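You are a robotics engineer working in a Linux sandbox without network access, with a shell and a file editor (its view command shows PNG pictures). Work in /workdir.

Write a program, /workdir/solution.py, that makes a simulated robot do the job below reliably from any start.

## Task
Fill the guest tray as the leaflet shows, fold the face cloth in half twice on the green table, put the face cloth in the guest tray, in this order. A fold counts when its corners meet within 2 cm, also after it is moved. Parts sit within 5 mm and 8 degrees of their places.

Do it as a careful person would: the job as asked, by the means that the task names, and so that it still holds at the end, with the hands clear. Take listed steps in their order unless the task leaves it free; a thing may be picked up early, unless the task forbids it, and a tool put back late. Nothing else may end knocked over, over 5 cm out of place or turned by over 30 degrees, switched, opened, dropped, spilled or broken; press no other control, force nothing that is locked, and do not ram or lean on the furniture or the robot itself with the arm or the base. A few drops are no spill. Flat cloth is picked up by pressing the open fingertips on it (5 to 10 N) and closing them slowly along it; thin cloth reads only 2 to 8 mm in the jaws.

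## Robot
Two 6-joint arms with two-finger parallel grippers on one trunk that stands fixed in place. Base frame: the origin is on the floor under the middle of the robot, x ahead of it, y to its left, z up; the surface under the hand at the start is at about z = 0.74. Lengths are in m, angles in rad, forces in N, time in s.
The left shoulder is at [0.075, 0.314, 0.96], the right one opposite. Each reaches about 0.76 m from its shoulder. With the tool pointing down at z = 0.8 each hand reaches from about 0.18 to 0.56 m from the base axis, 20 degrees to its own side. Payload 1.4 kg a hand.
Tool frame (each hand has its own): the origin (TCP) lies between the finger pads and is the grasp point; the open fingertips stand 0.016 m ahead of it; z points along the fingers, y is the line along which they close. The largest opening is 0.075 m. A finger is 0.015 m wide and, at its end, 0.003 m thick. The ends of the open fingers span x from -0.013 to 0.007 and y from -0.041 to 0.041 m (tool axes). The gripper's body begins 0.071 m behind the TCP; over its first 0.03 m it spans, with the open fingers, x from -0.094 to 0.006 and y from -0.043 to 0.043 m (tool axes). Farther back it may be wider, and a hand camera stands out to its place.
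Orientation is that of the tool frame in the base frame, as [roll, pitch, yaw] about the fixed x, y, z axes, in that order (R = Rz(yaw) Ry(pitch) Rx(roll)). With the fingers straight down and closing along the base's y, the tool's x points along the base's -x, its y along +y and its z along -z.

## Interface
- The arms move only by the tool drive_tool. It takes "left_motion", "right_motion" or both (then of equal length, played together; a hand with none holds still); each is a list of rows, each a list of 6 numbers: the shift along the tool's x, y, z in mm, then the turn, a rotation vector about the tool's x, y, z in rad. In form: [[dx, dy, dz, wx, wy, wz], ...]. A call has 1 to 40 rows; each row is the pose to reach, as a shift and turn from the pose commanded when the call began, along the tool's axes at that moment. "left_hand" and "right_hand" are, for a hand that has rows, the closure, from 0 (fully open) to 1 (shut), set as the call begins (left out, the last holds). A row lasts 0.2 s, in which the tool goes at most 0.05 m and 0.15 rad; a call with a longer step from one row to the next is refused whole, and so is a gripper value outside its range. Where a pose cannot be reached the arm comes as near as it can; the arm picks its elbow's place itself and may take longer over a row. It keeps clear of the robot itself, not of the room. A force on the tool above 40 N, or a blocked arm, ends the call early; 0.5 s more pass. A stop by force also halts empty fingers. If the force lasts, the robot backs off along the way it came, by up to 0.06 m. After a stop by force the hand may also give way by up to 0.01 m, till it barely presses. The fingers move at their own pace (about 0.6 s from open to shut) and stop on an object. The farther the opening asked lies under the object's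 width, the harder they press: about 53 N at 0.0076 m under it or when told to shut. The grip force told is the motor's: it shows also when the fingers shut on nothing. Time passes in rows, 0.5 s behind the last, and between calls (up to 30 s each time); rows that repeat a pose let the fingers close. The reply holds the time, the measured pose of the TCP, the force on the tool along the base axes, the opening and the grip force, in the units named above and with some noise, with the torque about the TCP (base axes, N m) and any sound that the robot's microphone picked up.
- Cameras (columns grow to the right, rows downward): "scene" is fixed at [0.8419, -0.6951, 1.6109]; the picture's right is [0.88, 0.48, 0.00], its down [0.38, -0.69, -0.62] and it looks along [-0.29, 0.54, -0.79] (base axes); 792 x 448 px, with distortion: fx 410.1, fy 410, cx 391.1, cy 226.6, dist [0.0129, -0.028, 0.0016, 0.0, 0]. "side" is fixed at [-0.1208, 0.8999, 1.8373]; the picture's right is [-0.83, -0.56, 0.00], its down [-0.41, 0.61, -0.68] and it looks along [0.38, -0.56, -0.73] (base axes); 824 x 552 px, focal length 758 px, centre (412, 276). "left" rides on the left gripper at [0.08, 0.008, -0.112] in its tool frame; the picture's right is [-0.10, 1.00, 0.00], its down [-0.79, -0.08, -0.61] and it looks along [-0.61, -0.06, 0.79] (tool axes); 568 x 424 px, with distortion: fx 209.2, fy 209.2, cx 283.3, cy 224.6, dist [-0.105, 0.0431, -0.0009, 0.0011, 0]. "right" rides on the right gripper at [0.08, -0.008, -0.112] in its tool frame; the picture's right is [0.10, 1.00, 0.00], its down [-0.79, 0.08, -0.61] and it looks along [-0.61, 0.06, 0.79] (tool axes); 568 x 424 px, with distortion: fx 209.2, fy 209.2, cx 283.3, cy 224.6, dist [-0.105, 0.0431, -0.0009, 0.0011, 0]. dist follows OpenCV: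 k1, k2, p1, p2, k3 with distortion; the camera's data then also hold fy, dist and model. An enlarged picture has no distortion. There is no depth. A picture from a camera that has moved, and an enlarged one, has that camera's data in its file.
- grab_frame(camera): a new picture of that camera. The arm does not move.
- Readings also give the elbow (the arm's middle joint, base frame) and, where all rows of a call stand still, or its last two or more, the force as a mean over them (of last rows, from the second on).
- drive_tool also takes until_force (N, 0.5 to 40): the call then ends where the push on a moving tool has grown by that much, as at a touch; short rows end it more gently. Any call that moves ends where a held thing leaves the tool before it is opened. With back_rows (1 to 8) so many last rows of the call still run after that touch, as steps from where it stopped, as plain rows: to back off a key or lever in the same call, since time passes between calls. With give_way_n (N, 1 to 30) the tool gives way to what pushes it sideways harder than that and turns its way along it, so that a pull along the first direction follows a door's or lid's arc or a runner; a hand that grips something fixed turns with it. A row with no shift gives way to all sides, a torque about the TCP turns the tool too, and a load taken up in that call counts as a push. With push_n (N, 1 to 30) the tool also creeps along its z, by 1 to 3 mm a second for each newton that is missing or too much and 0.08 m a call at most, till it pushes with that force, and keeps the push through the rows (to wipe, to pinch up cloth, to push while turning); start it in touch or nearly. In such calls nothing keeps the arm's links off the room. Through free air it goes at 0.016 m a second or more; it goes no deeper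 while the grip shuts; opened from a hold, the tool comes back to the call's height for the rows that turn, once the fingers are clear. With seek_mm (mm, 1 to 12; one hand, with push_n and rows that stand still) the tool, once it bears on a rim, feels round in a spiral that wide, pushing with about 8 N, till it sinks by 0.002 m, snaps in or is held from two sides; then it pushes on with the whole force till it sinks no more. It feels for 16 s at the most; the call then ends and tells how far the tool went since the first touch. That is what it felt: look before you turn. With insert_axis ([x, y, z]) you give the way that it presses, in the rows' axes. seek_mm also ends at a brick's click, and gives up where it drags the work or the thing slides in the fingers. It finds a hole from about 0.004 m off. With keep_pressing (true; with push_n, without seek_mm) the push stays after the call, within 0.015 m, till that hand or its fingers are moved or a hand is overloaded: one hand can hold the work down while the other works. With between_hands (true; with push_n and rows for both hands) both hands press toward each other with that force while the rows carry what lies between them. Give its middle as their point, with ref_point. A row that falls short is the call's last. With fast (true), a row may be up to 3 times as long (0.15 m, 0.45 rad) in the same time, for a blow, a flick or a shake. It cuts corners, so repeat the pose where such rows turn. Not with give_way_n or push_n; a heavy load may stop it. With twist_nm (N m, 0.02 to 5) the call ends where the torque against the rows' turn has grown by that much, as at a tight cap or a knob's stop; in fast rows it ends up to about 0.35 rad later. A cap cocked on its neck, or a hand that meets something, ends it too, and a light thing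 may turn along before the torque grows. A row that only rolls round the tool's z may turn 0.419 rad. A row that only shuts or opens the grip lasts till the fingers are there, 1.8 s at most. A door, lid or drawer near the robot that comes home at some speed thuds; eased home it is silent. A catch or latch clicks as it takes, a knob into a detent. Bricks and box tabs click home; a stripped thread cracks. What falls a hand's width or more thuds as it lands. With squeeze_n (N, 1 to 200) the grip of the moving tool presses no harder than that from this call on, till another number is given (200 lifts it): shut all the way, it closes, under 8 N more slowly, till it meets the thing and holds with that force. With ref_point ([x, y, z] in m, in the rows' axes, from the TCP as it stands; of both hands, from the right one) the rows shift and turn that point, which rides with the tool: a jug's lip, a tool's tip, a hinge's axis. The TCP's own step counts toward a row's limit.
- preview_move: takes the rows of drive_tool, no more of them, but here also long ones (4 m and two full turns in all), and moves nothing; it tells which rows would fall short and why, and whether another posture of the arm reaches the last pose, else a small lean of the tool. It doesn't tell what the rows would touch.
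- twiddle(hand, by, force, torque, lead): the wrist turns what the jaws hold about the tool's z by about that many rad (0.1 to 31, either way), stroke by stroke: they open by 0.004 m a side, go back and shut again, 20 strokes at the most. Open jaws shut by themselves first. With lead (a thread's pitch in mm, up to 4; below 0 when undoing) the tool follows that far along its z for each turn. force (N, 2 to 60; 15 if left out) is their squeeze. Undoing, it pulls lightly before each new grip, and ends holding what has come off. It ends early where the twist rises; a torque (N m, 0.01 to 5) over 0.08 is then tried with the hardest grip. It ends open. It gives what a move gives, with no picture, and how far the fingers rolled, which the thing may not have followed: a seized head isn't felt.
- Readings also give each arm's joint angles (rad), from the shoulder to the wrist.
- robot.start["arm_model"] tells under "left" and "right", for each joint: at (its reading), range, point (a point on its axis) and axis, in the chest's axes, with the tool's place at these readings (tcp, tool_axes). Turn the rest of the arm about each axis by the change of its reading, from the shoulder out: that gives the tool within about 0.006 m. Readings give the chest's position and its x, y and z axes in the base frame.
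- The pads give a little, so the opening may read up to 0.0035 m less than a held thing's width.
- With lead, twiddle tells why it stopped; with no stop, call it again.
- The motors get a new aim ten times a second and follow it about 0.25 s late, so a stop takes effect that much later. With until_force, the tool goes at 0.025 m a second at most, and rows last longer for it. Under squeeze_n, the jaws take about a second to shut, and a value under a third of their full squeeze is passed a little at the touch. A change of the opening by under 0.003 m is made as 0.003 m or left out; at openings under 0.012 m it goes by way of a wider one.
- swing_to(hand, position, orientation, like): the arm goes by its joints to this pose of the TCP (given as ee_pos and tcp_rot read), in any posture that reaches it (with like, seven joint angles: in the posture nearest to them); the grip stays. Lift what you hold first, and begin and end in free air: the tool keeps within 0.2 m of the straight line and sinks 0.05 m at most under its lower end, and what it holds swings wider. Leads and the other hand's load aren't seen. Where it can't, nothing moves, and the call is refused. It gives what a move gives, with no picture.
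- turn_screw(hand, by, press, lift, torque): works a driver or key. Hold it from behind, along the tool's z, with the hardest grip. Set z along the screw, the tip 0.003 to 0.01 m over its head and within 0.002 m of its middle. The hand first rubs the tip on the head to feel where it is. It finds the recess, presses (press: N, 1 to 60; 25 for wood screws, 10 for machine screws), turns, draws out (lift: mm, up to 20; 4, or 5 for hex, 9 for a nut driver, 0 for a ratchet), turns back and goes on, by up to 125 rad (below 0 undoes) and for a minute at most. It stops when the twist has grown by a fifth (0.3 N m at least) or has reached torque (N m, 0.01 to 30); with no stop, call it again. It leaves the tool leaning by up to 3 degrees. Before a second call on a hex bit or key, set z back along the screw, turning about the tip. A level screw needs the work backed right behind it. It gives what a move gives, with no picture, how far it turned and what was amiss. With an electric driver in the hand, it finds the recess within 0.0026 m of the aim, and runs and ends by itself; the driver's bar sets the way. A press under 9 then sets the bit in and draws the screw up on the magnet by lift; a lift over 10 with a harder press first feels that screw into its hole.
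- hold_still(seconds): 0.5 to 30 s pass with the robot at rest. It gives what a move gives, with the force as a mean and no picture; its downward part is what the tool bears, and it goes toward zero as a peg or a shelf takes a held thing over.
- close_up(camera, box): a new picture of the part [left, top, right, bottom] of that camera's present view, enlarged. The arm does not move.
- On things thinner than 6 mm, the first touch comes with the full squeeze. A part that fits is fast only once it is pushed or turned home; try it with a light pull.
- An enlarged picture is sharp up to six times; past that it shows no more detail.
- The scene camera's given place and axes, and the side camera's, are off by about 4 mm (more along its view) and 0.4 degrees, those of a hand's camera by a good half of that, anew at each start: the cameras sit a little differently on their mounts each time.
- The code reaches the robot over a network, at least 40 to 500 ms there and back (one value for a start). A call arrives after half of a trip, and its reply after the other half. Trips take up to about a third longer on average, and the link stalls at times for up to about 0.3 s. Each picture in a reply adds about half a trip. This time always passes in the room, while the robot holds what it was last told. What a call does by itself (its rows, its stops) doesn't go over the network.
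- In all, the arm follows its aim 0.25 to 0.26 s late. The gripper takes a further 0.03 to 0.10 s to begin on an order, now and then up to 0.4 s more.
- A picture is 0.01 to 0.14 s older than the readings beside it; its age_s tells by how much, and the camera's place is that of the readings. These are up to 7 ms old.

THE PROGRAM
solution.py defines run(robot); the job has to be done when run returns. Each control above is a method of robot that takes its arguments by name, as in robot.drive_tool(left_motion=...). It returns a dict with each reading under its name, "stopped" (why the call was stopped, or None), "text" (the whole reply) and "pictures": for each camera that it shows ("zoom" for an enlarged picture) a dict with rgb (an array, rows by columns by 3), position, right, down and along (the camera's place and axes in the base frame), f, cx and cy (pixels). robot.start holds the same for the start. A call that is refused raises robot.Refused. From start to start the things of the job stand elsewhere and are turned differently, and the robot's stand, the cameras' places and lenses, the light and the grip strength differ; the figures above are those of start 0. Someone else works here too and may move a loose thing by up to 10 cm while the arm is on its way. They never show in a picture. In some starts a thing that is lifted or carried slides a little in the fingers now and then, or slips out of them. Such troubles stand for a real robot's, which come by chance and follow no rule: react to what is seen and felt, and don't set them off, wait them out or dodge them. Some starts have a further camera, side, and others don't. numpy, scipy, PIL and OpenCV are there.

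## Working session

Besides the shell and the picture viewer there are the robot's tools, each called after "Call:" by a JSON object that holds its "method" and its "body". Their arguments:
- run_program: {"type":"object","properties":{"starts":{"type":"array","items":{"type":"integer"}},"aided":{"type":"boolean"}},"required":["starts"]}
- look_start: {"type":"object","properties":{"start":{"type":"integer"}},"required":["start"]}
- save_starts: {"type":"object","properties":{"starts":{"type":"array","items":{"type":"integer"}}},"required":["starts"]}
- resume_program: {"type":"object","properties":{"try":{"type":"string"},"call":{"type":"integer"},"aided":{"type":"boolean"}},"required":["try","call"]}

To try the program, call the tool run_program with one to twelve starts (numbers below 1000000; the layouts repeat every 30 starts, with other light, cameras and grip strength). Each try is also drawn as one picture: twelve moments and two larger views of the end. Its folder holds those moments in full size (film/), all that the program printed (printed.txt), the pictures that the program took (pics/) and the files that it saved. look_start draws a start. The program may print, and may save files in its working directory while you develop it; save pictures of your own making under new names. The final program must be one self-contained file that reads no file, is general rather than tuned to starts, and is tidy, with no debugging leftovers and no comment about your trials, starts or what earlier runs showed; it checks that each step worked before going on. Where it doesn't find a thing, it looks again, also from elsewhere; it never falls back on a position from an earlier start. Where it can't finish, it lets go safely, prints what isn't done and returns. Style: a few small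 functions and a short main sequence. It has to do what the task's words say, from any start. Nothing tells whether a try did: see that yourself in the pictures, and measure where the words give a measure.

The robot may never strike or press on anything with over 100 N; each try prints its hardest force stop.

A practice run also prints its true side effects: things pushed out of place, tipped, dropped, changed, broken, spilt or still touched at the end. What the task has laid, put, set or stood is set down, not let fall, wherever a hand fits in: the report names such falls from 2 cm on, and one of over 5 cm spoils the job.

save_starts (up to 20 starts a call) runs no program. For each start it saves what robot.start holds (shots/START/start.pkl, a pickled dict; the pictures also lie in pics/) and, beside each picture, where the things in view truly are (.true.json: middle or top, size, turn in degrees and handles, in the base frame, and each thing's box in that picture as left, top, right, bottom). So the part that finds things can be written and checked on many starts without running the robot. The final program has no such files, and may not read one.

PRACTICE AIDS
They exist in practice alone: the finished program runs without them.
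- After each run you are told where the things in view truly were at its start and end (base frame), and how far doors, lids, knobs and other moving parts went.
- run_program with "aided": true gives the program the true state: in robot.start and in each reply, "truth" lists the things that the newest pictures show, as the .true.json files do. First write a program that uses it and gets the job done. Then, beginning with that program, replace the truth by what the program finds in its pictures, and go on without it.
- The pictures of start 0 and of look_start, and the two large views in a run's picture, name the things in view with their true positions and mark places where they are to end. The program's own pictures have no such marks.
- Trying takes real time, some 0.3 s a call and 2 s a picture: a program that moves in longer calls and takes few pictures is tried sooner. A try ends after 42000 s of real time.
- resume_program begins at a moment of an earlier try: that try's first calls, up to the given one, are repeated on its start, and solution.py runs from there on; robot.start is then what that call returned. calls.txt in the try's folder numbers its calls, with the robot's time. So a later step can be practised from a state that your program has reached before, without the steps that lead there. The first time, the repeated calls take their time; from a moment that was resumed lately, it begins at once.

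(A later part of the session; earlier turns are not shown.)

```bash
cd /workdir && cat src/fit.py src/things.py src/parts.py src/survey.py
```

```text
# ------------------------------------------------------- colours and outlines

def chroma(rgb):
    """Log ratios of red and of blue to green, and log brightness."""
    logs = np.log(np.asarray(rgb, np.float32) + 6)
    return np.stack([logs[..., 0] - logs[..., 1], logs[..., 2] - logs[..., 1], logs[..., 1]], -1)


def table_tint(shot, known):
    """The table's colour in a picture: the commonest one ahead of the robot, or the one nearest to the known."""
    pixels = block((0, 0), shot.size - 1, 6)
    ground = shot.on_level(pixels, TABLE_Z)
    ahead = shot.open(pixels) & (np.abs(ground[:, 0] - 0.58) < 0.3) & (np.abs(ground[:, 1]) < 0.45)
    colours = chroma(sample(shot.smooth, pixels[ahead]))
    colours = colours[(colours[:, 2] > 4.0) & (colours[:, 2] < 5.5)]
    if known is None:
        counts, a, b = np.histogram2d(colours[:, 0], colours[:, 1], 80, [[-0.7, 0.2], [-0.8, 0.3]])
        greenness = ramp(-a[:-1, None] - b[None, :-1], 0.1, 0.3)
        i, j = np.unravel_index((ndimage.gaussian_filter(counts, 2) * greenness).argmax(), counts.shape)
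        known = np.array([a[i], b[j], 5.0], np.float32)
    near = colours[(np.abs(colours[:, 0] - known[0]) < 0.05) & (np.abs(colours[:, 1] - known[1]) < 0.1)]
    return np.median(near, 0) if len(near) > 100 else known


def ramp(x, zero, one):
    return np.clip((x - zero) / (one - zero), 0, 1)


def band(x, a, b, c, d):
    return ramp(x, a, b) * ramp(x, d, c)


def is_table(c):
    return ramp(c[..., 0] + 0.3 * np.maximum(c[..., 1], -0.1), 0.13, 0.07) * ramp(np.abs(c[..., 1]), 0.32, 0.22)


def is_wood(c):
    return ramp(c[..., 0], 0.14, 0.24) * ramp(c[..., 0], 0.75, 0.6) * ramp(c[..., 1], 0.05, -0.05)


def is_cloth(c):
    return ramp(c[..., 0], 0.04, 0.12) * ramp(c[..., 0], 0.7, 0.55) * ramp(c[..., 1], 0.28, 0.4)


def oblong(x, y):
    return np.array([[x, y], [-x, y], [-x, -y], [x, -y]]) / 2


def at_level(xy, z):
    xy = np.asarray(xy, float)[..., :2]
    return np.concatenate([xy, np.broadcast_to(z, xy.shape[:-1])[..., None]], -1)


def along_loop(loop, step):
    """Evenly spaced points on a closed line, and its tangents there."""
    legs = np.roll(loop, -1, 0) - loop
    ends = np.cumsum(np.linalg.norm(legs, axis=1))
    at = np.arange(step / 2, ends[-1], step)
    i = np.searchsorted(ends, at)
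    return loop[i] + legs[i] - unit(legs[i]) * (ends[i] - at)[:, None], unit(legs[i])


def silhouette(corners, eye, step):
    """Points and anticlockwise tangents of a convex body's outline as seen from the eye."""
    sight = unit(unit(corners - eye).mean(0))
    across = np.linalg.svd(sight[None])[2][1]
    flat = (corners - eye) @ np.array([across, np.cross(across, sight), sight]).T
    hull = cv2.convexHull((1000 * flat[:, :2] / np.maximum(flat[:, 2:], 1e-3)).astype(np.float32), returnPoints=False)
    return along_loop(corners[hull[:, 0]], step)


def find_edges(shot, points, tangents, reach, score):
    """Search across an outline for edges whose inner and outer colours score; indices, pixels and normals."""
    pixels = shot.project(points)
    normals = unit(shot.project(points + 1e-4 * tangents) - pixels)[:, ::-1] * [-1, 1]
    gap = 5
    offsets = np.arange(-int(2 * reach) - gap, int(2 * reach) + gap + 1) / 2
    lines = pixels[:, None] + offsets[:, None] * normals[:, None]
    rgb, colours, free = sample(shot.smooth, lines), shot.colours(lines), shot.open(lines)
    slope = np.linalg.norm(rgb[:, gap + 1:1 - gap] - rgb[:, gap - 1:-1 - gap], axis=-1)
    peak = (slope >= ndimage.maximum_filter1d(slope, 3, axis=1)) & free[:, :-2 * gap] & free[:, 2 * gap:]
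    peak[:, [0, -1]] = False
    merit = peak * score(colours[:, :-2 * gap], colours[:, 2 * gap:]) * slope / (slope + 6)
    merit /= 1 + 0.5 * (offsets[gap:-gap] / reach) ** 2
    rows = np.flatnonzero(merit.max(1) > 0.2)
    best = merit.argmax(1)[rows]
    a, b, c = (slope[rows, best + k] for k in (-1, 0, 1))
    shift = offsets[best + gap] + 0.25 * (c - a) / np.maximum(2 * b - a - c, 1e-6)
    return rows, pixels[rows] + shift[:, None] * normals[rows], normals[rows]


class Match:
    """The edges of a body found in a shot; called, it gives how many pixels each is off the model."""

    def __init__(self, shot, body, reach):
        self.shot, self.body, self.unknowns = shot, body, shot.unknowns + [body.place]
        origin, axes = body.pose()
        found, self.expected = [], 0
        for points, tangents, score in body.outlines((shot.position - origin) @ axes):
            world = points @ axes.T + origin
            rows, pixels, normals = find_edges(shot, world, tangents @ axes.T, reach, score)
            found.append((points[rows], pixels, normals))
            self.expected += shot.open(shot.project(world)).sum()
        self.points, self.pixels, self.normals = map(np.concatenate, zip(*found))

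    def __call__(self):
        origin, axes = self.body.pose()
        return np.sum((self.shot.project(self.points @ axes.T + origin, self.shot.pose()) - self.pixels) * self.normals, 1)


def adjust(matches, free, noise):
    """One robust Gauss-Newton step of the free unknowns."""
    firsts = dict(zip(free, np.cumsum([0] + [len(u.value) for u in free])))
    slope = np.concatenate([(u.value - u.prior) / u.spread for u in free])
    curve = np.eye(len(slope))
    for match in matches:
        miss, index, columns = match(), [], []
        for u in filter(firsts.__contains__, match.unknowns):
            for i in range(len(u.value)):
                u.value[i] += 1e-6
                columns.append((match() - miss) * 1e6 * u.spread[i])
                u.value[i] -= 1e-6
                index.append(firsts[u] + i)
        if index:
            weighted = np.array(columns) / (noise ** 2 + miss ** 2) / 3
            curve[np.ix_(index, index)] += weighted @ np.array(columns).T
            slope[index] += weighted @ miss
    step = np.linalg.solve(curve, slope)
    for u in free:
        u.value -= step[firsts[u]:firsts[u] + len(u.value)] * u.spread


def refine(shots, bodies, free, reaches):
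    """Fit the free unknowns to the bodies' outlines; gives the share of the visible outline that is found."""
    for reach in reaches:
        matches = [Match(shot, body, reach) for shot in shots for body in bodies]
        for _ in range(3 if free else 0):
            adjust(matches, list(dict.fromkeys(free)), reach / 6)
        for shot in shots:
            shot.position, shot.axes = shot.pose()
    return sum(np.sum(np.abs(match()) < 1.5) for match in matches) / max(sum(m.expected for m in matches), 12)


# -------------------------------------------------------- table, tray, leaflet

class Slab:
    """Something that stands level, at x, y and a turn."""

    def __init__(self, place):
        self.place = Unknown(place, [0.02, 0.02, 0.1])

    def pose(self):
        return at_level(self.place.value, TABLE_Z), turn(2, self.place.value[2])

    def world(self, points):
        origin, axes = self.pose()
        return np.asarray(points) @ axes.T + origin

    def local(self, points):
        origin, axes = self.pose()
        return (points - origin) @ axes


def box_distance(points, low, high):
    out = np.maximum(np.subtract(low, points), points - high)
    return np.linalg.norm(np.maximum(out, 0), axis=-1) + np.minimum(out.max(-1), 0)


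class Table(Slab):
    size = np.array([0.7, 0.9])

    def outlines(self, eye):
        return [(*along_loop(at_level(oblong(*self.size), -0.001), 0.012),
                 lambda inner, outer: is_table(inner) * ramp(outer[..., 0], 0.15, 0.3))]

    def inset(self, points):
        """How far points lie inside the table's edge."""
        return -box_distance(self.local(at_level(points, TABLE_Z))[..., :2], -self.size / 2, self.size / 2)


class Tray(Slab):
    size, height, deck, floor, bay = np.array([0.216, 0.32]), 0.026, 0.018, 0.006, (0.0, -0.052)
    pockets = {"dish": (-0.06, 0.1, 0.029), "pot": (0.02, 0.124, 0.021),
               "candle": (0.074, 0.082, 0.0185), "balm": (0.008, 0.068, 0.009)}
    corners = np.concatenate([at_level(oblong(*size), 0.0), at_level(oblong(*size), height - 0.0004)])

    def __init__(self, place, filled=()):
        super().__init__(place)
        self.filled = filled

    def covers(self, points, margin=0.0):
        return box_distance(self.local(points)[..., :2], -self.size / 2, self.size / 2) < margin

    def rim(self, name):
        x, y, radius = self.pockets[name]
        return at_level(ring(radius) + [x, y], self.deck)

    def outlines(self, eye):
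        def sunk(inner, outer):
            return is_wood(outer) * ramp(outer[..., 2] - inner[..., 2], 0.03, 0.2) * ramp(inner[..., 0], 0.14, 0.24)
        return [(*silhouette(self.corners, eye, 0.006), lambda inner, outer: is_wood(inner) * is_table(outer)),
                *[(*along_loop(self.rim(name), 0.003), sunk) for name in self.pockets if name not in self.filled]]

    def clearance(self, points):
        """Distance to the rim and to the deck with the pockets."""
        p = self.local(points)
        x, y = self.size / 2
        mirrored = np.concatenate([np.abs(p[..., :2]), p[..., 2:]], -1)
        return np.minimum.reduce([box_distance(mirrored, (x - 0.008, -y, -1), (x, y, self.height)),
                                  box_distance(mirrored, (-x, y - 0.008, -1), (x, y, self.height)),
                                  box_distance(p, (-x, 0.048, -1), (x, y, self.deck))])


class Leaflet(Slab):
    sheet = np.array([[-0.096, -0.21, 0], [-0.096, 0.21, 0], [0.04, 0.21, 0.265], [0.04, -0.21, 0.265]])

    def corners(self):
        return self.world(np.r_[along_loop(self.sheet, 0.05)[0], self.sheet, [[0.096, -0.21, 0], [0.096, 0.21, 0]]])

    def clearance(self, points):
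        x, y, z = np.moveaxis(self.local(points), -1, 0)
        return np.maximum.reduce([np.abs(y) - 0.21, z - 0.265, x - 0.096, 0.457 * z - 0.89 * (x + 0.096)])


def find_oblong(shot, evidence, size, z, turns):
    """The place of an oblong that has the evidence inside it and not around it."""
    step = 0.005
    grid = np.stack(np.meshgrid(np.arange(0, 1.2, step), np.arange(-0.75, 0.75, step), indexing="ij"), -1)
    pixels = shot.project(at_level(grid, z))
    votes = ((evidence(shot.colours(pixels)) - 0.4) * shot.open(pixels)).astype(np.float32)
    span = np.arange(-int(0.6 * np.hypot(*size) / step), int(0.6 * np.hypot(*size) / step) + 1) * step
    best = []
    for angle in turns:
        local = np.stack(np.meshgrid(span, span, indexing="ij"), -1) @ turn(2, angle)[:2, :2]
        out = box_distance(local, -size / 2, size / 2)
        score = cv2.filter2D(votes, -1, (-np.sign(out) * (np.abs(out + 0.01) < 0.035)).astype(np.float32),
                             borderType=cv2.BORDER_CONSTANT)
        best.append((score.max(), *grid.reshape(-1, 2)[score.argmax()], angle))
    return max(best)[1:]


def find_table(shot):
    table = Table(find_oblong(shot, is_table, Table.size, TABLE_Z, np.radians(np.arange(-20, 21, 4))))
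    if refine([shot], [table], [table.place], (12, 6, 3)) < 0.15:
        raise Trouble("the table is not found")
    return table


def find_leaflet(shots, table):
    """The place where the sheet covers the table and has table or floor around it."""
    places = block((-0.05, -0.3, -0.07), (0.3, 0.3, 0.07), 0.01) * [1, 1, 3] + table.place.value
    middle = Leaflet.sheet.mean(0)
    score = 0
    for shot in shots:
        c = shot.colours()
        ground = np.maximum(is_table(c * [1.3, 1.3, 1]), ramp(c[..., 0], 0.5, 0.7)).astype(np.float32)
        for grow, sign in ((0.94, -1), (1.06, 1)):
            x, y, z = (middle + grow * (along_loop(Leaflet.sheet, 0.03)[0] - middle)).T
            cos, sin = np.cos(places[:, 2:]), np.sin(places[:, 2:])
            pixels = shot.project(np.stack([places[:, :1] + cos * x - sin * y, places[:, 1:2] + sin * x + cos * y,
                                            TABLE_Z + z + 0 * cos], -1))
            score = score + sign * np.sum((sample(ground, pixels) - 0.5) * shot.open(pixels), 1)
    return Leaflet(places[score.argmax()])


def find_tray(rig, shot):
    """The tray's place from a wide shot; an enlarged one tells which end has the pockets."""
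    x, y, angle = find_oblong(shot, is_wood, Tray.size, TABLE_Z + 0.015, np.radians(np.arange(0, 180, 3)))
    trays = [Tray((x, y, angle + flip)) for flip in (0, np.pi)]
    close = rig.look(shot.arm, trays[0].world(1.15 * Tray.corners))
    shares = [refine([close], [tray], [tray.place], (20, 10, 5, 3)) for tray in trays]
    log("tray shares", shares)
    if max(shares) < 0.4:
        raise Trouble("the tray is not found")
    return trays[np.argmax(shares)], close


# ----------------------------------------------------------------- the parts

def is_white(c):
    return band(c[..., 0], 0.03, 0.07, 0.18, 0.25) * band(c[..., 1], 0.0, 0.07, 0.3, 0.38) * ramp(c[..., 2], -0.8, -0.4)


def is_pale(c):
    return band(c[..., 0], 0.01, 0.05, 0.22, 0.3) * band(c[..., 1], -0.25, -0.15, 0.3, 0.38) * ramp(c[..., 2], -1.1, -0.7)


def is_yellow(c):
    return (ramp(c[..., 0] + 0.4 * np.maximum(c[..., 2], 0), 0.03, 0.1) * ramp(c[..., 0], 0.4, 0.32)
            * ramp(c[..., 1] + 1.1 * c[..., 0], 0, -0.06) * ramp(c[..., 1], -0.17, -0.27))


def is_orange(c):
    return band(c[..., 0], 0.27, 0.35, 0.7, 0.85) * ramp(c[..., 1] + 1.1 * c[..., 0], 0.03, -0.08)


def is_blue(c):
    return ramp(c[..., 0], 0.05, -0.05) * ramp(c[..., 1] - c[..., 0], 0.15, 0.3)


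def is_black(c):
    return band(c[..., 0], 0.02, 0.07, 0.24, 0.3) * band(c[..., 1], -0.06, 0.02, 0.28, 0.38) * ramp(c[..., 2], -0.25, -0.6)


def is_red(c):
    return ramp(c[..., 0], 0.5, 0.65) * ramp(c[..., 1], -0.02, 0.1) * ramp(c[..., 0] - c[..., 1], 0.1, 0.25)


class Part:
    """A round part. Its outline and its sharp circles are (radius, height) in mm; its origin is its foot."""

    def __init__(self, name, profile, circles, foot, head, border, grip):
        self.name, self.foot, self.head, self.border, self.grip = name, foot, head, border / 1000, grip / 1000
        self.radius, self.height = np.max(profile, 0) / 1000
        self.corners = np.concatenate([at_level(ring(r), z) for r, z in profile]) / 1000
        self.circles = [along_loop(at_level(ring(r), z) / 1000, 0.002) for r, z in circles]
        self.frame, self.stowed = None, False

    def put(self, origin, axes, spread=(0.01, 0.01, 0.0005, 0.003, 0.003, 1e-4)):
        self.frame, self.place = (np.array(origin), axes), Unknown(np.zeros(6), spread)

    def pose(self):
        origin, axes = self.frame
        turned = spin(self.place.value[3:]) @ axes
        return origin + self.place.value[:3] + (axes - turned)[:, 2] * self.grip, turned

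    world, local = Slab.world, Slab.local

    def middle(self):
        return self.world([0, 0, self.height / 2])

    def paint(self, heights, colours):
        """How well colours suit the part at these heights."""
        return np.where(heights > self.border, self.head(colours), self.foot(colours))

    def outlines(self, eye):
        def fringe(inner, outer):
            return self.paint(points[:, 2:], inner) * (1 - 0.72 * self.paint(points[:, 2:], outer))

        def crease(inner, outer):
            return np.maximum(self.head(inner) * ramp(inner[..., 2] - outer[..., 2], 0.02, 0.12),
                              self.foot(outer) - self.foot(inner))
        points, tangents = silhouette(self.corners, eye, 0.002)
        lines = [(points, tangents, fringe)]
        for p, t in self.circles:
            facing = np.sum(unit(eye - p)[:, :2] * unit(p[:, :2]), 1) > 0.1
            lines.append((p[facing], t[facing] * np.sign(eye[2] - p[0, 2]), crease))
        return lines

    def clearance(self, points):
        p = self.local(points)
        return box_distance(np.stack([np.hypot(p[..., 0], p[..., 1]), p[..., 2]], -1), (-1, 0), (self.radius, self.height))


def make_parts():
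    """The parts in the leaflet's order."""
    return [Part("dish", [(26.5, 0), (28, 1.5), (28, 22)], [(28, 22)], is_pale, is_white, 15, 16),
            Part("soap", [(18.5, 0), (21.5, 3), (21.5, 25), (18.5, 28)], [(21.5, 25)], is_yellow, is_yellow, 14, 19),
            Part("pot", [(18.5, 0), (20, 1.5), (20, 29), (19.5, 41), (18.5, 42)], [(19.5, 30)], is_blue, is_black, 30, 26),
            Part("candle", [(16, 0), (17.5, 1.5), (17.5, 42), (15.5, 44)], [(17.5, 42)], is_orange, is_orange, 22, 28),
            Part("balm", [(7, 0), (8, 1), (8, 65), (7, 66)], [(8, 46)], is_pale, is_red, 46, 44)]


def likeness(part, shots, origins, axis):
    """How much the shots look like the part at each origin: its colours inside its outline, and not around it."""
    probes = np.r_[ring(0.8 * part.radius, 8), ring(1.15 * part.radius + 0.004, 8)[:5]]
    total, weight = 0, 0.3
    for shot in shots:
        sight, clear = (origins - shot.position)[:, None], shot.sees(origins + part.height * axis)
        aside = unit(np.cross(sight, axis))
        beyond = np.cross(aside, axis) * np.sign(sight @ axis)[..., None]
        for paint, height, way, share in ((part.head, 0.95, 1, 0.7), (part.foot, 0.05, -1, 0.3)):
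            pixels = shot.project(origins[:, None] + height * part.height * axis
                                  + probes[:, :1] * aside + way * probes[:, 1:] * beyond)
            values, seen = sample(shot.painted(paint), pixels), shot.open(pixels).all(1) & clear
            total = total + share * seen * (values[:, :8].mean(1) - values[:, 8:].mean(1))
            weight = weight + share * seen
    return total / weight


def fit_part(part, shots, reach):
    """Fit a part to its outline, from as far off as reach; gives the best share of it that a shot shows."""
    shots = [shot for shot in shots if shot.sees(part.world(part.corners)).mean() > 0.4]
    shots = sorted(shots, key=lambda shot: -shot.scale(part.middle()))[:3]
    best = 0, part.place.value
    for start in [[0, 0], *ring(reach, 6)] if shots else []:
        part.place.value = np.r_[start, 0.0, 0, 0, 0]
        widest = max(reach * shots[0].scale(part.middle()), 3)
        refine(shots, [part], [part.place], np.geomspace(widest, 2.5, 2 + int(np.log2(widest / 2.5))))
        share = max(refine([shot], [part], [], (2,)) for shot in shots)
        if share > best[0]:
            best = share, part.place.value
        if share > 0.75:
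            break
    share, part.place.value = best
    return share


def peaks(points, scores, count, apart):
    """The best scoring points, each some way from the others."""
    scores = scores.copy()
    for _ in range(count):
        best = scores.argmax()
        yield points[best], scores[best]
        scores[np.linalg.norm(points - points[best], axis=1) < apart] = -np.inf


# ---------------------------------------------------- survey and calibration

# Inward bearing, distance and height of the TCP; inward heading, lean and inward roll of the tool.
LOOKOUTS = [(0.35, 0.24, 1.02, 0, 0.1, 0), (0.1, 0.33, 0.97, 0, 0, 1.2), (0.0, 0.4, 0.92, 0, 0.1, 0.2),
            (0.3, 0.3, 0.92, 1.3, 0.35, -1.0), (0.5, 0.26, 0.9, 0, -0.35, 0), (0.9, 0.36, 0.97, 0, 0.05, -1.3),
            (0.9, 0.47, 0.92, -1.0, 0.35, 0.6), (0.5, 0.42, 1.05, 0, 0.55, 0), (0.7, 0.6, 0.89, 0, 0.65, 0)]


def lookout(arm, bearing, distance, height, heading, lean, roll):
    inward = -SIDES[arm.side]
    position = at_level(arm.base + distance * turn(2, inward * bearing)[:, 0], height)
    return inverse(arm.side, position, hand_axes(inward * (bearing + heading), lean, inward * roll))


def parking_posture(rig, arm):
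    """A folded posture that keeps out of the scene camera's view of the table."""
    lens = rig.lenses["scene"]
    costs = []
    postures = [np.array([swivel, -0.5, 1.9, 1.2, np.pi / 2, 0]) for swivel in (-0.3, -0.7, -1.1, -1.5)]
    for q in postures:
        shadow = lens.on_level(lens.project(np.concatenate(arm.solids(q))), TABLE_Z)
        costs.append(np.mean(box_distance(shadow[:, :2], (0.17, -0.55), (0.9, 0.55)) < 0) - 0.01 * q[0])
    return postures[np.argmin(costs)]


def calibrate(rig, shots, table, tray, reaches):
    """Fit the arms, the cameras, the table and the tray to all the shots together."""
    free = [table.place, tray.place] + [u for shot in shots for u in shot.unknowns]
    return refine(shots, [table, tray], free, reaches)


def survey(rig):
    """Find the table, the tray and the leaflet, and calibrate the arms on them."""
    for arm in rig.arms:
        arm.parked = parking_posture(rig, arm)
        arm.bulk = cKDTree(np.concatenate(arm.solids(arm.parked)))
    rig.swing({arm: arm.parked for arm in rig.arms})
    wide = rig.look()
    table = find_table(wide)
    tray, close = find_tray(rig, wide)
    shots = [wide, close]
    for arm in rig.arms:
        for place in LOOKOUTS:
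            rig.swing({arm: lookout(arm, *place)})
            rig.rest()
            shots.append(rig.look(arm))
        rig.swing({arm: arm.parked})
    for arm in rig.arms:
        own = [shot for shot in shots if shot.arm is arm]
        log("coarse", refine(own, [table, tray], [arm.offsets, arm.stand], (48, 32, 16)))
    log("calibration", calibrate(rig, shots, table, tray, (12, 6, 3, 3)))
    leaflet = rig.screen = find_leaflet([shot for shot in shots if shot.arm and shot.position[2] > 1.07], table)
    for shot in shots:
        shot.hide(leaflet.corners(), 0.005)
    log("calibration", calibrate(rig, shots, table, tray, (3,)))
    return table, tray, leaflet, shots
```

```bash
cd /workdir && cat src/scene.py src/outline.py exp/cl.py exp/c10.py src/devhead.py mk.sh mkr.sh
```

```text
# ----------------------------------------------------------------- the scene

class Heap:
    """The space that the crumpled cloth may fill: what looks like cloth from somewhere and bare from nowhere."""

    def __init__(self, cells, shots):
        self.cells = cells[self.filled(cells, shots) > 0.5]
        self.tree = cKDTree(np.r_[self.cells, [[0, 0, 0]]])

    @staticmethod
    def filled(cells, shots):
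        cloth = bare = 0
        for shot in shots:
            c, seen = shot.colours(shot.project(cells)), shot.sees(cells)
            cloth = cloth + seen * is_cloth(c) * ramp(c[:, 2], -1.8, -1.4) / min(len(shots), 2)
            bare = np.maximum(bare, seen * (1 - is_cloth(c)) * ramp(c[:, 1], 0.15, 0.05) * np.maximum(is_table(c), ramp(c[:, 0], 0.2, 0.3)))
        return np.minimum(cloth, 1) - 2 * bare

    def clearance(self, points):
        """Distance to the cloth, which may be brushed."""
        gap = np.minimum(self.tree.query(points, distance_upper_bound=0.06)[0], 0.06) - 0.006
        return np.maximum(gap, 0.009 + 0.3 * gap)


class Scene:
    """Where everything is."""

    def __init__(self, rig, table, tray, leaflet):
        self.rig, self.table, self.tray, self.leaflet = rig, table, tray, leaflet
        self.parts, self.heap = make_parts(), None

    def spots(self, step, inset=0.0):
        """A grid on the table around the leaflet."""
        spots = self.table.world(at_level(block(inset - self.table.size / 2, self.table.size / 2 - inset, step), 0))
        return spots[self.leaflet.clearance(spots) > inset]

    def clearances(self, points, but=None):
        """Distances from points to each thing on the table."""
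        return [points[..., 2] - TABLE_Z, self.tray.clearance(points), self.leaflet.clearance(points) - 0.012,
                *[part.clearance(points) - 0.003 for part in self.parts if part.frame and part is not but],
                *([self.heap.clearance(points)] if self.heap and self.heap is not but else [])]

    def room(self, arm, q, gap=None, but=None):
        """What is free around the links, the fingers, the gripper's body and the load, thing by thing."""
        solids = arm.solids(q, gap)
        groups = [np.concatenate(solids[a:b]) for a, b in ((1, 3), (3, 9), (9, 13))]
        if arm.load:
            but = arm.load
            origin, axes = carried(arm.pose(q), arm.hold)
            groups.append(but.corners[::4] @ axes.T + origin)
        points, firsts = np.concatenate(groups), np.cumsum([0] + [len(group) for group in groups[:-1]])
        gaps = np.minimum.reduceat(self.clearances(points, but) + [self.rig.clearance(arm, points)], firsts, 1)
        return gaps - [0.008, 0.001, 0.007, 0.0][:len(groups)]

    def seat(self, part):
        """Where a part's foot belongs, and how deep it lies under the rim around it."""
        if part.name == "soap":
            return self.parts[0].world([0, 0, 0.006]), 0.016
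        return self.tray.world([*self.tray.pockets[part.name][:2], self.tray.floor]), self.tray.deck - self.tray.floor

    def locate(self, part, shots):
        """Find a loose part where it was or else anywhere on the table; tells whether it is seen."""
        def evidence(pose):
            part.put(*pose)
            share = fit_part(part, shots, 0.005)
            origin, axes = part.pose()
            return share + likeness(part, shots, origin[None], axes[:, 2])[0], (origin, axes)
        before = part.frame and part.pose()
        best = evidence((at_level(before[0], TABLE_Z), np.eye(3))) if before else (0, None)
        if best[0] < 1.1:
            spots = self.spots(0.006)
            found = peaks(spots, likeness(part, shots, spots, UP), 4, 0.015)
            best = max([best] + [evidence((spot, np.eye(3))) for spot, score in found if score > 0.2], key=first)
        pose = best[1] if best[0] > 0.92 else before
        log("locate", part.name, best[0], pose and pose[0])
        part.frame = None
        if pose:
            part.put(*pose)
        return best[0] > 0.92

    def follow_tray(self, shots, place=None):
        """Fit the tray, with what is in it, where it was or at a new place; tells whether it is there."""
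        stowed = [part for part in self.parts if part.stowed]
        places = [self.tray.local(part.pose()[0]) for part in stowed]
        tray = Tray(place or self.tray.place.value, [part.name for part in stowed])
        reach = max((0.015 if place else 0.008) * shot.scale(tray.pose()[0]) for shot in shots)
        share = refine(shots, [tray], [tray.place] + [shot.error for shot in shots if shot.arm], np.geomspace(max(reach, 4), 2.5, 4))
        log("tray", share, tray.place.value)
        if share > 0.42:
            self.tray = tray
            for part, place in zip(stowed, places):
                part.put(tray.world(place), part.pose()[1])
        return share > 0.42

    def find_tray_again(self, shots):
        """Look for a tray that was moved, in one shot after the other."""
        turns = self.tray.place.value[2] + np.radians(np.arange(-87, 88, 3))
        return self.follow_tray(shots) or any(
            self.follow_tray(shots, find_oblong(shot, is_wood, Tray.size, TABLE_Z + 0.015, turns)) for shot in shots)

    def loose(self):
        return [part for part in self.parts if not part.stowed and all(arm.load is not part for arm in self.rig.arms)]

    def update(self, shots):
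        """Take in new shots; gives the loose parts that they don't show."""
        if len(shots) > 2:
            cells = (self.spots(0.01)[:, None] + np.outer(np.arange(0.004, 0.07, 0.01), UP)).reshape(-1, 3)
            self.heap = Heap(cells, shots)
            log("heap", len(self.heap.cells), self.heap.cells.min(0), self.heap.cells.max(0))
        return [part for part in self.loose() if not self.locate(part, shots)]

    def overview(self):
        return self.rig.look(None, self.table.world(block((-0.35, -0.45, 0), (0.25, 0.45, 0.06), 1)))


def first(pair):
    return pair[0]


def carried(tool, hold):
    """A held part's pose, from the tool's pose and the tool's pose in the part's frame."""
    axes = tool[1] @ hold[1].T
    return tool[0] - axes @ hold[0], axes


# -------------------------------------------------------------- free movement

DRAWN_IN = np.array([0.0, 0.0, 1.3, 1.4, 0.0, 0.0])
DETOURS = sorted(itertools.product((0, 0.1, 0.25, 0.5, 1), repeat=2), key=sum)


def joint_path(knots, step):
    return [q for a, b in zip(knots, knots[1:]) for q in np.linspace(a, b, 2 + int(np.abs(b - a).max() / step))[1:]]


def route(scene, arm, goal, gap=None):
    """The postures on the most direct way to the goal that keeps clear of everything."""
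    enough = min(0.02, *[scene.room(arm, q, gap).min() - 0.002 for q in (arm.goal, goal)])
    ways = []
    for shares in DETOURS:
        knots = [arm.goal, *[q + share * (DRAWN_IN - q) * [0, 1, 1, 1, 0, 0] for q, share in zip((arm.goal, goal), shares)], goal]
        ways.append((min(scene.room(arm, q, gap).min() for q in joint_path(knots, 0.05)), knots))
        if ways[-1][0] >= enough:
            break
    room, knots = max(ways, key=first)
    if room < min(enough, 0.003):
        raise Trouble("there is no free way")
    return knots


def travel(scene, arm, goal, gap=None):
    """Bring an arm to rest at a posture."""
    if goal is None:
        raise Trouble("a pose is out of reach")
    if np.abs(goal - arm.goal).max() > 1e-6:
        knots = route(scene, arm, goal, gap)
        path = joint_path(knots, 0.1)
        behind = [q for q in [arm.goal] + path if np.abs(q - goal).max() > 1e-6]
        ending = [goal + share * (behind[-1] - goal) for share in (0.3, 0.06, 0, 0)]
        scene.rig.play({arm: behind[1:] + ending}, gap and {arm: gap})


def make_way(scene, worker=None):
    for arm in scene.rig.arms:
        if arm is not worker:
            travel(scene, arm, arm.parked)


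def look_round(scene, places=(0, 2, 7)):
    """Shots from some of each hand's lookouts and from the scene camera."""
    shots = []
    for arm in sorted(scene.rig.arms, key=lambda arm: np.allclose(arm.goal, arm.parked)):
        for place in places:
            travel(scene, arm, lookout(arm, *LOOKOUTS[place]))
            shots.append(scene.rig.look(arm))
        travel(scene, arm, arm.parked)
    return [scene.overview()] + shots


# ------------------------------------------------------- the cloth's outline

SIDE, CELL = 0.3, 0.002


def is_purple(c):
    return ramp(c[..., 1] + 0.5 * np.minimum(c[..., 0], 0.3) - 0.1 * np.clip(c[..., 2], -1.5, 0.5), 0.3, 0.54) * band(c[..., 0], 0.03, 0.1, 0.5, 0.65)


def cloth_outline(scene, shots, height):
    """The outline, anticlockwise, of what looks like cloth at this height in every shot that sees it."""
    spans = [np.arange(-size / 2 - 0.04, size / 2 + 0.04, CELL) for size in scene.table.size]
    cells = scene.table.world(at_level(np.stack(np.meshgrid(*spans), -1), height))
    votes = np.full(cells.shape[:2], 2.0, np.float32)
    for shot in shots:
        pixels = shot.project(cells)
        votes = np.where(shot.open(pixels), np.minimum(votes, sample(shot.painted(is_purple), pixels)), votes)
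    mask = cv2.GaussianBlur(votes % 2, (0, 0), 0.7) > 0.5
    loops = cv2.findContours(mask.astype(np.uint8), cv2.RETR_EXTERNAL, cv2.CHAIN_APPROX_NONE)[0]
    loop = max(loops, key=cv2.contourArea)[:, 0]
    return cells[loop[:, 1], loop[:, 0], :2]


def quadrangle(outline):
    """The corners, anticlockwise, where the four straight sides of an outline meet."""
    corners = cv2.boxPoints(cv2.minAreaRect(outline.astype(np.float32))).astype(float)
    for _ in range(3):
        ways = unit(np.roll(corners, -1, 0) - corners)
        nearest = np.abs(np.sum((outline[:, None] - corners) * ways[:, ::-1] * [1, -1], -1)).argmin(1)
        lines = np.array([cv2.fitLine((1000 * outline[nearest == i]).astype(np.float32), cv2.DIST_HUBER, 2, 0.01, 0.01)[:, 0] for i in range(4)])
        normals = lines[:, 1::-1] * [1, -1]
        offsets = np.sum(normals * lines[:, 2:], 1) / 1000
        corners = np.array([np.linalg.solve(normals[[i - 1, i]], offsets[[i - 1, i]]) for i in range(4)])
    return corners
def tc():
    return true_things().get('cloth')
def snap(scene,note,around=None):
    s=scene.rig.look(None,around if around is not None else block((.25,-.05,.74),(.65,.45,1.1),1)); s.note=note
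    c=tc(); log(note,c and ((np.array(c['own_corners'])*1000-[0,0,740]).round().astype(int).tolist(),c['lies_open'],c['top_z']),[ (a.pose()[0].round(3),a.gap) for a in scene.rig.arms])
    return s
def zoom(scene,note,r=.2):
    return snap(scene,note,at_level(tc()['centre'],.75)+block([-r*.8,-r*.8,0],[r*.8,r*.8,.01],1))
def own(): return np.array(tc()['own_corners'])
def easy(arm,p,roll=0.0,lean=0.0):
    p=np.array(p,float)
    for l in np.arange(lean,2,.02):
        ax=hand_axes(arm.bearing(p),l,roll)
        if arm.solve(p-ax@[0,0,TIP],ax,.12) is not None: return p-ax@[0,0,TIP],ax
    raise Trouble('no lean')
def roll_for(arm,p,d):
    "closing axis along d"
    a=np.arctan2(d[1],d[0])-np.pi/2-arm.bearing(p)
    return (a+np.pi/2)%np.pi-np.pi/2
def pinch(rig,plan,gap,press=0.015,squeeze=25):
    rig.swing({a:a.solve(*easy(a,at_level(p,.85),r)) for a,(p,r) in plan.items()},gaps={a:gap for a in plan})
    rig.follow({a:[easy(a,at_level(p,z),r) for z in (.79,.755,.743-press,.743-press)] for a,(p,r) in plan.items()},.07)
    for a in plan: log('pressed',a.pose()[0]+a.pose()[1]@[0,0,TIP],DEV['last'][a.side+'_wrist_force'])
    rig.grip({a:0.0 for a in plan},squeeze,7)
    for a in plan: log('shut',a.gap,a.pose()[0]+a.pose()[1]@[0,0,TIP],DEV['last'][a.side+'_wrist_force'])
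def top(scene,C=None,z=1.0):
    rig=scene.rig; L=rig.left; C=np.array(tc()['centre']) if C is None else C
    rig.swing({L:L.solve(*easy(L,at_level(C,z),0,-.2))},gaps={L:.075}); rig.rest(); rig.look(L).note='top'
def guarded(robot,f):
    scene=dev_resume(robot)
    try: f(scene,scene.rig,*scene.rig.arms)
    except Exception:
        log(traceback.format_exc()); print(traceback.format_exc()[-200:])
    finally:
        dump(dict(table=scene.table.place.value,tray=scene.tray.place.value,leaflet=scene.leaflet.place.value))
def run(robot): guarded(robot,main)
def level(arm,p,d,z=.79):
    "tool axes with the closing axis level along d, least lean"
    h=np.arctan2(d[1],d[0])+np.pi/2; out=[]
    for hh in (h,h+np.pi):
        for l in np.arange(-.5,.9,.025):
            ax=hand_axes(hh,l); qs=[arm.solve(at_level(p,zz)-ax@[0,0,TIP],ax,.06) for zz in (.725,z)]
            if all(q is not None and q[2]>.6 for q in qs): out.append((abs(l)+.05*abs(qs[0][5]),ax))
    return min(out,key=first)[1]
def tip(p,ax,z=None): return (at_level(p,z) if z else np.array(p))-ax@[0,0,TIP],ax
def tipof(a): return a.pose()[0]+a.pose()[1]@[0,0,TIP]
def rollof(a,ax=None,p=None):
    p,ax=a.aim() if ax is None else (p,ax)
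    y=spin(unit(np.cross(ax[:,2],-UP))*np.arccos(-ax[2,2]))@ax[:,1]
    return wrap(np.arctan2(y[1],y[0])-np.pi/2-a.bearing(p))
def pinch2(rig,plan,gap,press=0.015,squeeze=25):
    plan={a:(p,level(a,p,d)) for a,(p,d) in plan.items()}
    rig.swing({a:a.solve(*easy(a,at_level(p,.86),rollof(a,ax,p))) for a,(p,ax) in plan.items()},gaps={a:gap for a in plan})
    rig.follow({a:[tip(p,ax,z) for z in (.79,.755,.743-press,.743-press)] for a,(p,ax) in plan.items()},.07)
    for a in plan: log('pressed',plan[a][0][:2],tipof(a),DEV['last'][a.side+'_wrist_force'],'lean',np.arccos(-plan[a][1][2,2]),'roll',rollof(a))
    for a in plan: rig.look(a,a.pose()[0]+block([-.05]*3,[.05]*3,1)).note='pressed'
    rig.grip({a:0.0 for a in plan},squeeze,7)
    for a in plan: log('shut',a.gap,tipof(a)); rig.look(a,a.pose()[0]+block([-.05]*3,[.05]*3,1)).note='shut'
    return plan
def release(rig,arms,gap=.03):
    rig.grip({a:gap for a in arms}); rig.follow({a:[lifted(a.aim(),.04),easy(a,tipof(a)+.12*UP,rollof(a))] for a in arms},.1)
    rig.swing({a:a.parked for a in arms})
def corners2(rig,pairs,inset=.012):
    O=own(); C=O.mean(0); plan={}
    for a,i in pairs:
        d=unit((C-O[i])*[1,1,0]); plan[a]=(O[i]+inset*d,d)
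    return pinch2(rig,plan,.045)
def iron(rig,a,p,d,z=.737):
    d=unit(at_level(d,0.)); ax=level(a,p,d); ax=spin(np.cross(d,UP)*.05)@ax; p=at_level(p,0.)
    rig.swing({a:a.solve(*easy(a,at_level(p,.84),rollof(a,ax,p)))},gaps={a:0.0})
    rig.follow({a:[tip(p-.01*d,ax,.78),tip(p-.01*d,ax,.752),tip(p,ax,.75),tip(p,ax,z),tip(p,ax,z)]},.06); log('z',tipof(a),DEV['last'][a.side+'_wrist_force'])
    for g in (.025,.05,.075):
        rig.follow({a:[tip(p+d*g/2,ax,z)]*2},.1,gaps={a:g}); rig.look(a,a.pose()[0]+block([-.05]*3,[.05]*3,1)).note='iron'
    release(rig,[a],.075)
def apart(rig,poses,gap=.04):
    P=[np.concatenate(a.solids(a.solve(*poses[a]),gap)[1:]) for a in rig.arms]
    return cKDTree(P[0]).query(P[1])[0].min()
def quad(scene,note,z=.012,r=.2):
    q=quadrangle(cloth_outline(scene,[zoom(scene,note,r)],z)); q=np.roll(q,-np.argmin(q.sum(1)),0); log('quad',(q*1000).round()); return at_level(q,0.)

def toe(p,ax,z=None): return (at_level(p,z) if z else np.array(p))-ax@[.004,0,TIP],ax
def pinch3(rig,plan,gap,press=.012):
    rig.swing({a:a.solve(*toe(p-.08*ax[:,2],ax,.86)) for a,(p,ax) in plan.items()},gaps={a:gap for a in plan})
    rig.follow({a:[toe(p,ax,z) for z in (.8,.765,.765,.765)] for a,(p,ax) in plan.items()},.07)
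    for a,(p,ax) in plan.items(): rig.settle(a,toe(p,ax,.765)[0],.002,weights=(1,1,.2),rounds=2)
    rig.follow({a:[lifted(a.aim(),.743-press-.765)]*2 for a in plan},.05)
    for a in plan: log('pressed',plan[a][0][:2],tipof(a),DEV['last'][a.side+'_wrist_force'])
    for a in plan: rig.look(a,a.pose()[0]+block([-.05]*3,[.05]*3,1)).note='pressed'
    rig.grip({a:0.0 for a in plan},25,7)
    for a in plan: log('shut',a.gap,tipof(a)); rig.look(a,a.pose()[0]+block([-.05]*3,[.05]*3,1)).note='shut'
def release3(rig,arms,gap=.04):
    rig.grip({a:gap for a in arms}); rig.follow({a:[lifted(a.aim(),.05),(a.aim()[0]+.08*UP-.08*a.aim()[1][:,2],a.aim()[1])] for a in arms},.1)
    rig.swing({a:a.parked for a in arms})
REC=[]
_play=Rig.play
def play(self,paths,*a,**k):
    _play(self,paths,*a,**k)
    for arm in paths:
        o=DEV['last']; REC.append((arm.side,inverse(arm.side,*arm.sent),arm.reading,np.r_[o[arm.side+'_wrist_force'],o[arm.side+'_torque']]))
    pickle.dump(REC,open('rec.pkl','wb'))
Rig.play=play
def main(scene,rig,L,R):
    snap(scene,'start'); q=quad(scene,'x'); O=own()
    u=unit(q[3]-q[0]+q[2]-q[1]); v=np.cross(u,UP); w=.068; gap=.04; bite=.03
    A=(O[0]+O[3])/2+w*v; B=(O[1]+O[2])/2+w*v
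    base=hand_axes(np.arctan2(v[1],v[0])); ax=lambda t:spin(v*(.2-1.6*min(1,t/2.3)))@base
    p=A+(bite-gap/2)*u; g=B-.03*u
    pinch3(rig,{L:(p,ax(0))},gap,.012); zoom(scene,'x')
    arc=lambda t:at_level(p+(g-p)*(1-np.cos(t))/2,.752+.033*t/np.pi+.115*np.sin(t))
    T=np.linspace(.2,np.pi,11); P=lambda t:tip(arc(t),ax(t))
    rig.follow({L:[P(t) for t in T[:5]]},.1); zoom(scene,'over',.17)
    rig.follow({L:[P(t) for t in T[5:9]]},.1); zoom(scene,'over',.17)
    rig.follow({L:[P(t) for t in T[9:]]},.08); zoom(scene,'over',.14); rig.look(L).note='over'
    rig.grip({L:.02}); rig.look(L).note='over'; a=L.aim(); rig.follow({L:[(a[0]+.06*u,a[1]),(a[0]+.06*u+.08*UP,a[1])]},.06)
    rig.swing({L:L.parked}); quad(scene,'fold2',.02,.12)
    dev_save(scene)
import pickle, time, os, traceback
DEV = dict(shots=[], t0=time.time(), calls=0, t=0, truth=None, file=None)
def fmt(a):
    if isinstance(a, (np.ndarray, np.floating, float)): return str(np.round(np.asarray(a, float), 4).tolist())
    if isinstance(a, (list, tuple)): return '[' + ', '.join(map(fmt, a)) + ']'
    return str(a)
def log(*a):
    s = ' '.join(map(fmt, a))
    if DEV['file']: print(f"[c{DEV['calls']} t{DEV['t']:.0f} p{len(DEV['shots'])-1}]", s, file=DEV['file'], flush=True)
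    elif DEV.get('say'): print(s)
def keep(shot):
    if DEV['file']: shot.truth = DEV['truth']; shot.call = DEV['calls']; DEV['shots'].append(shot)
class Spy:
    def __init__(s, robot):
        s.r = robot; s.start = robot.start; s.Refused = robot.Refused; DEV['truth'] = robot.start.get('truth'); DEV['file'] = open('log.txt', 'w')
    def __getattr__(s, name):
        def call(**k):
            DEV['calls'] += 1
            o = getattr(s.r, name)(**k)
            DEV['t'] = o.get('t', DEV['t']); DEV['truth'] = o.get('truth', DEV['truth']); DEV['last'] = o
            for line in o['text'].split('\n'):
                if not line.startswith(('left', 'right', 'chest', 't:', 'taken')) and 'times' not in line: log('  >>', line)
            return o
        return call
def true_things():
    T = {}
    for t in DEV['truth'] or []:
        n = t['name'].split()[-1]
        if 'centre' in t and 'cheese' not in t['name']: T[{'tube': 'balm'}.get(n, n)] = t
    return T
def dump(extra=None):
    S = [dict(rgb=cv2.imencode('.png', s.rgb)[1], position=s.position, axes=s.axes, focal=s.focal, centre=s.centre, dist=s.dist, tint=s.tint,
              hidden=cv2.imencode('.png', s.hidden)[1], cam=s.arm.side if s.arm else 'scene', q=s.q, truth=s.truth, call=s.call, note=getattr(s, 'note', None),
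              hands=getattr(s, 'hands', None)) for s in DEV['shots']]
    pickle.dump(dict(shots=S, extra=extra), open('shots.pkl', 'wb'))
    log('real time', round(time.time() - DEV['t0']), 'cpu', round(time.process_time()))

def dev_pose(t):
    return np.array(t['centre']), t['tilt']
def dev_true(part):
    t = true_things().get(part.name)
    return t and [((np.array(t['centre']) - part.world([0, 0, max(t['size'][2], part.height) / 2 if part.name == 'candle' else part.height / 2])) * 1000).round(1), t['tilt']]
def dev_offset(scene, part):
    T = true_things(); t, y = T.get(part.name), T.get('tray')
    if not t or not y: return None
    seat = np.array(y['centre']) + turn(2, scene.tray.place.value[2]) @ [*Tray.pockets[part.name if part.name != 'soap' else 'dish'][:2], 0]
    return [((np.array(t['centre']) - seat)[:2] * 1000).round(1), 'foot', round((t['foot_top_z'][0] - .74) * 1000), 'tilt', t['tilt']]

def dev_save(scene, name='state.pkl'):
    rig = scene.rig
    D = dict(table=scene.table.place.value, tray=scene.tray.place.value, leaflet=scene.leaflet.place.value, scene_error=rig.scene_error.value,
             tints={(k.side if k else 'scene'): v for k, v in rig.tints.items()}, lenses={k: {a: b for a, b in v.__dict__.items() if a != 'rgb'} for k, v in rig.lenses.items()},
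             parts=[(p.frame and p.pose(), p.stowed) for p in scene.parts], calls=DEV['calls'],
             arms=[dict(offsets=a.offsets.value, stand=a.stand.value, mount=a.mount.value, **{k: getattr(a, k) for k in ('way', 'trim', 'goal', 'sent', 'parked', 'eye', 'limits', 'base', 'side')}) for a in rig.arms])
    pickle.dump(D, open(name, 'wb')); log('SAVED', name, DEV['calls'])
def dev_load(robot, D):
    rig = Rig.__new__(Rig); rig.robot = robot; rig.arms = []
    for d in D['arms']:
        a = Arm.__new__(Arm); a.__dict__.update(d); a.load = a.hold = None
        for k in ('offsets', 'stand', 'mount'): setattr(a, k, Unknown(d[k], 0.001))
        a.read(robot.start); a.bulk = cKDTree(np.concatenate(a.solids(a.parked))); rig.arms.append(a)
    rig.left, rig.right = rig.arms; rig.scene_error = Unknown(D['scene_error'], 0.001)
    rig.tints = {getattr(rig, k, None): v for k, v in D['tints'].items()}; rig.lenses = {}
    for k, v in D['lenses'].items(): rig.lenses[k] = View.__new__(View); rig.lenses[k].__dict__.update(v)
    scene = Scene(rig, Table(D['table']), Tray(D['tray']), Leaflet(D['leaflet'])); rig.screen = scene.leaflet
    for p, (pose, stowed) in zip(scene.parts, D['parts']):
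        p.stowed = stowed
        if pose: p.put(*pose)
    DEV['calls'] = D['calls']
    return scene
#!/bin/bash
# mk.sh exp/file.py : dev build
cd /workdir; (for f in $(cat src/ORDER); do cat src/$f.py; done; cat src/devhead.py; cat "$@") > solution.py; python3 -m py_compile solution.py; date
#!/bin/bash
# mkr.sh exp/file.py state1.pkl ... : dev build for resuming; picks the state whose joint goal matches the start
cd /workdir; X=$1; shift
python3 - "$@" > /tmp/states.py <<'P'
import sys,base64
print("STATES =", [base64.b64encode(open(f,'rb').read()) for f in sys.argv[1:]])
print('''
def dev_resume(robot):
    import base64
    Ds=[pickle.loads(base64.b64decode(s)) for s in STATES]
    pos=np.array(robot.start['pictures']['scene']['position']) if 'scene' in robot.start.get('pictures',{}) else None
    def miss(D):
        m=sum(np.abs(np.delete(robot.start[d['side']+'_joint angles'],2)-d['goal']).sum() for d in D['arms'])
        return m+(100*np.linalg.norm(pos-D['lenses']['scene']['position']) if pos is not None else 0)
    D=min(Ds,key=miss)
    scene=dev_load(Spy(robot),D); log('resumed',[round(miss(D),3) for D in Ds],list(robot.start.get('pictures',{})))
    return scene
''')
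P
./mk.sh /tmp/states.py $X
```

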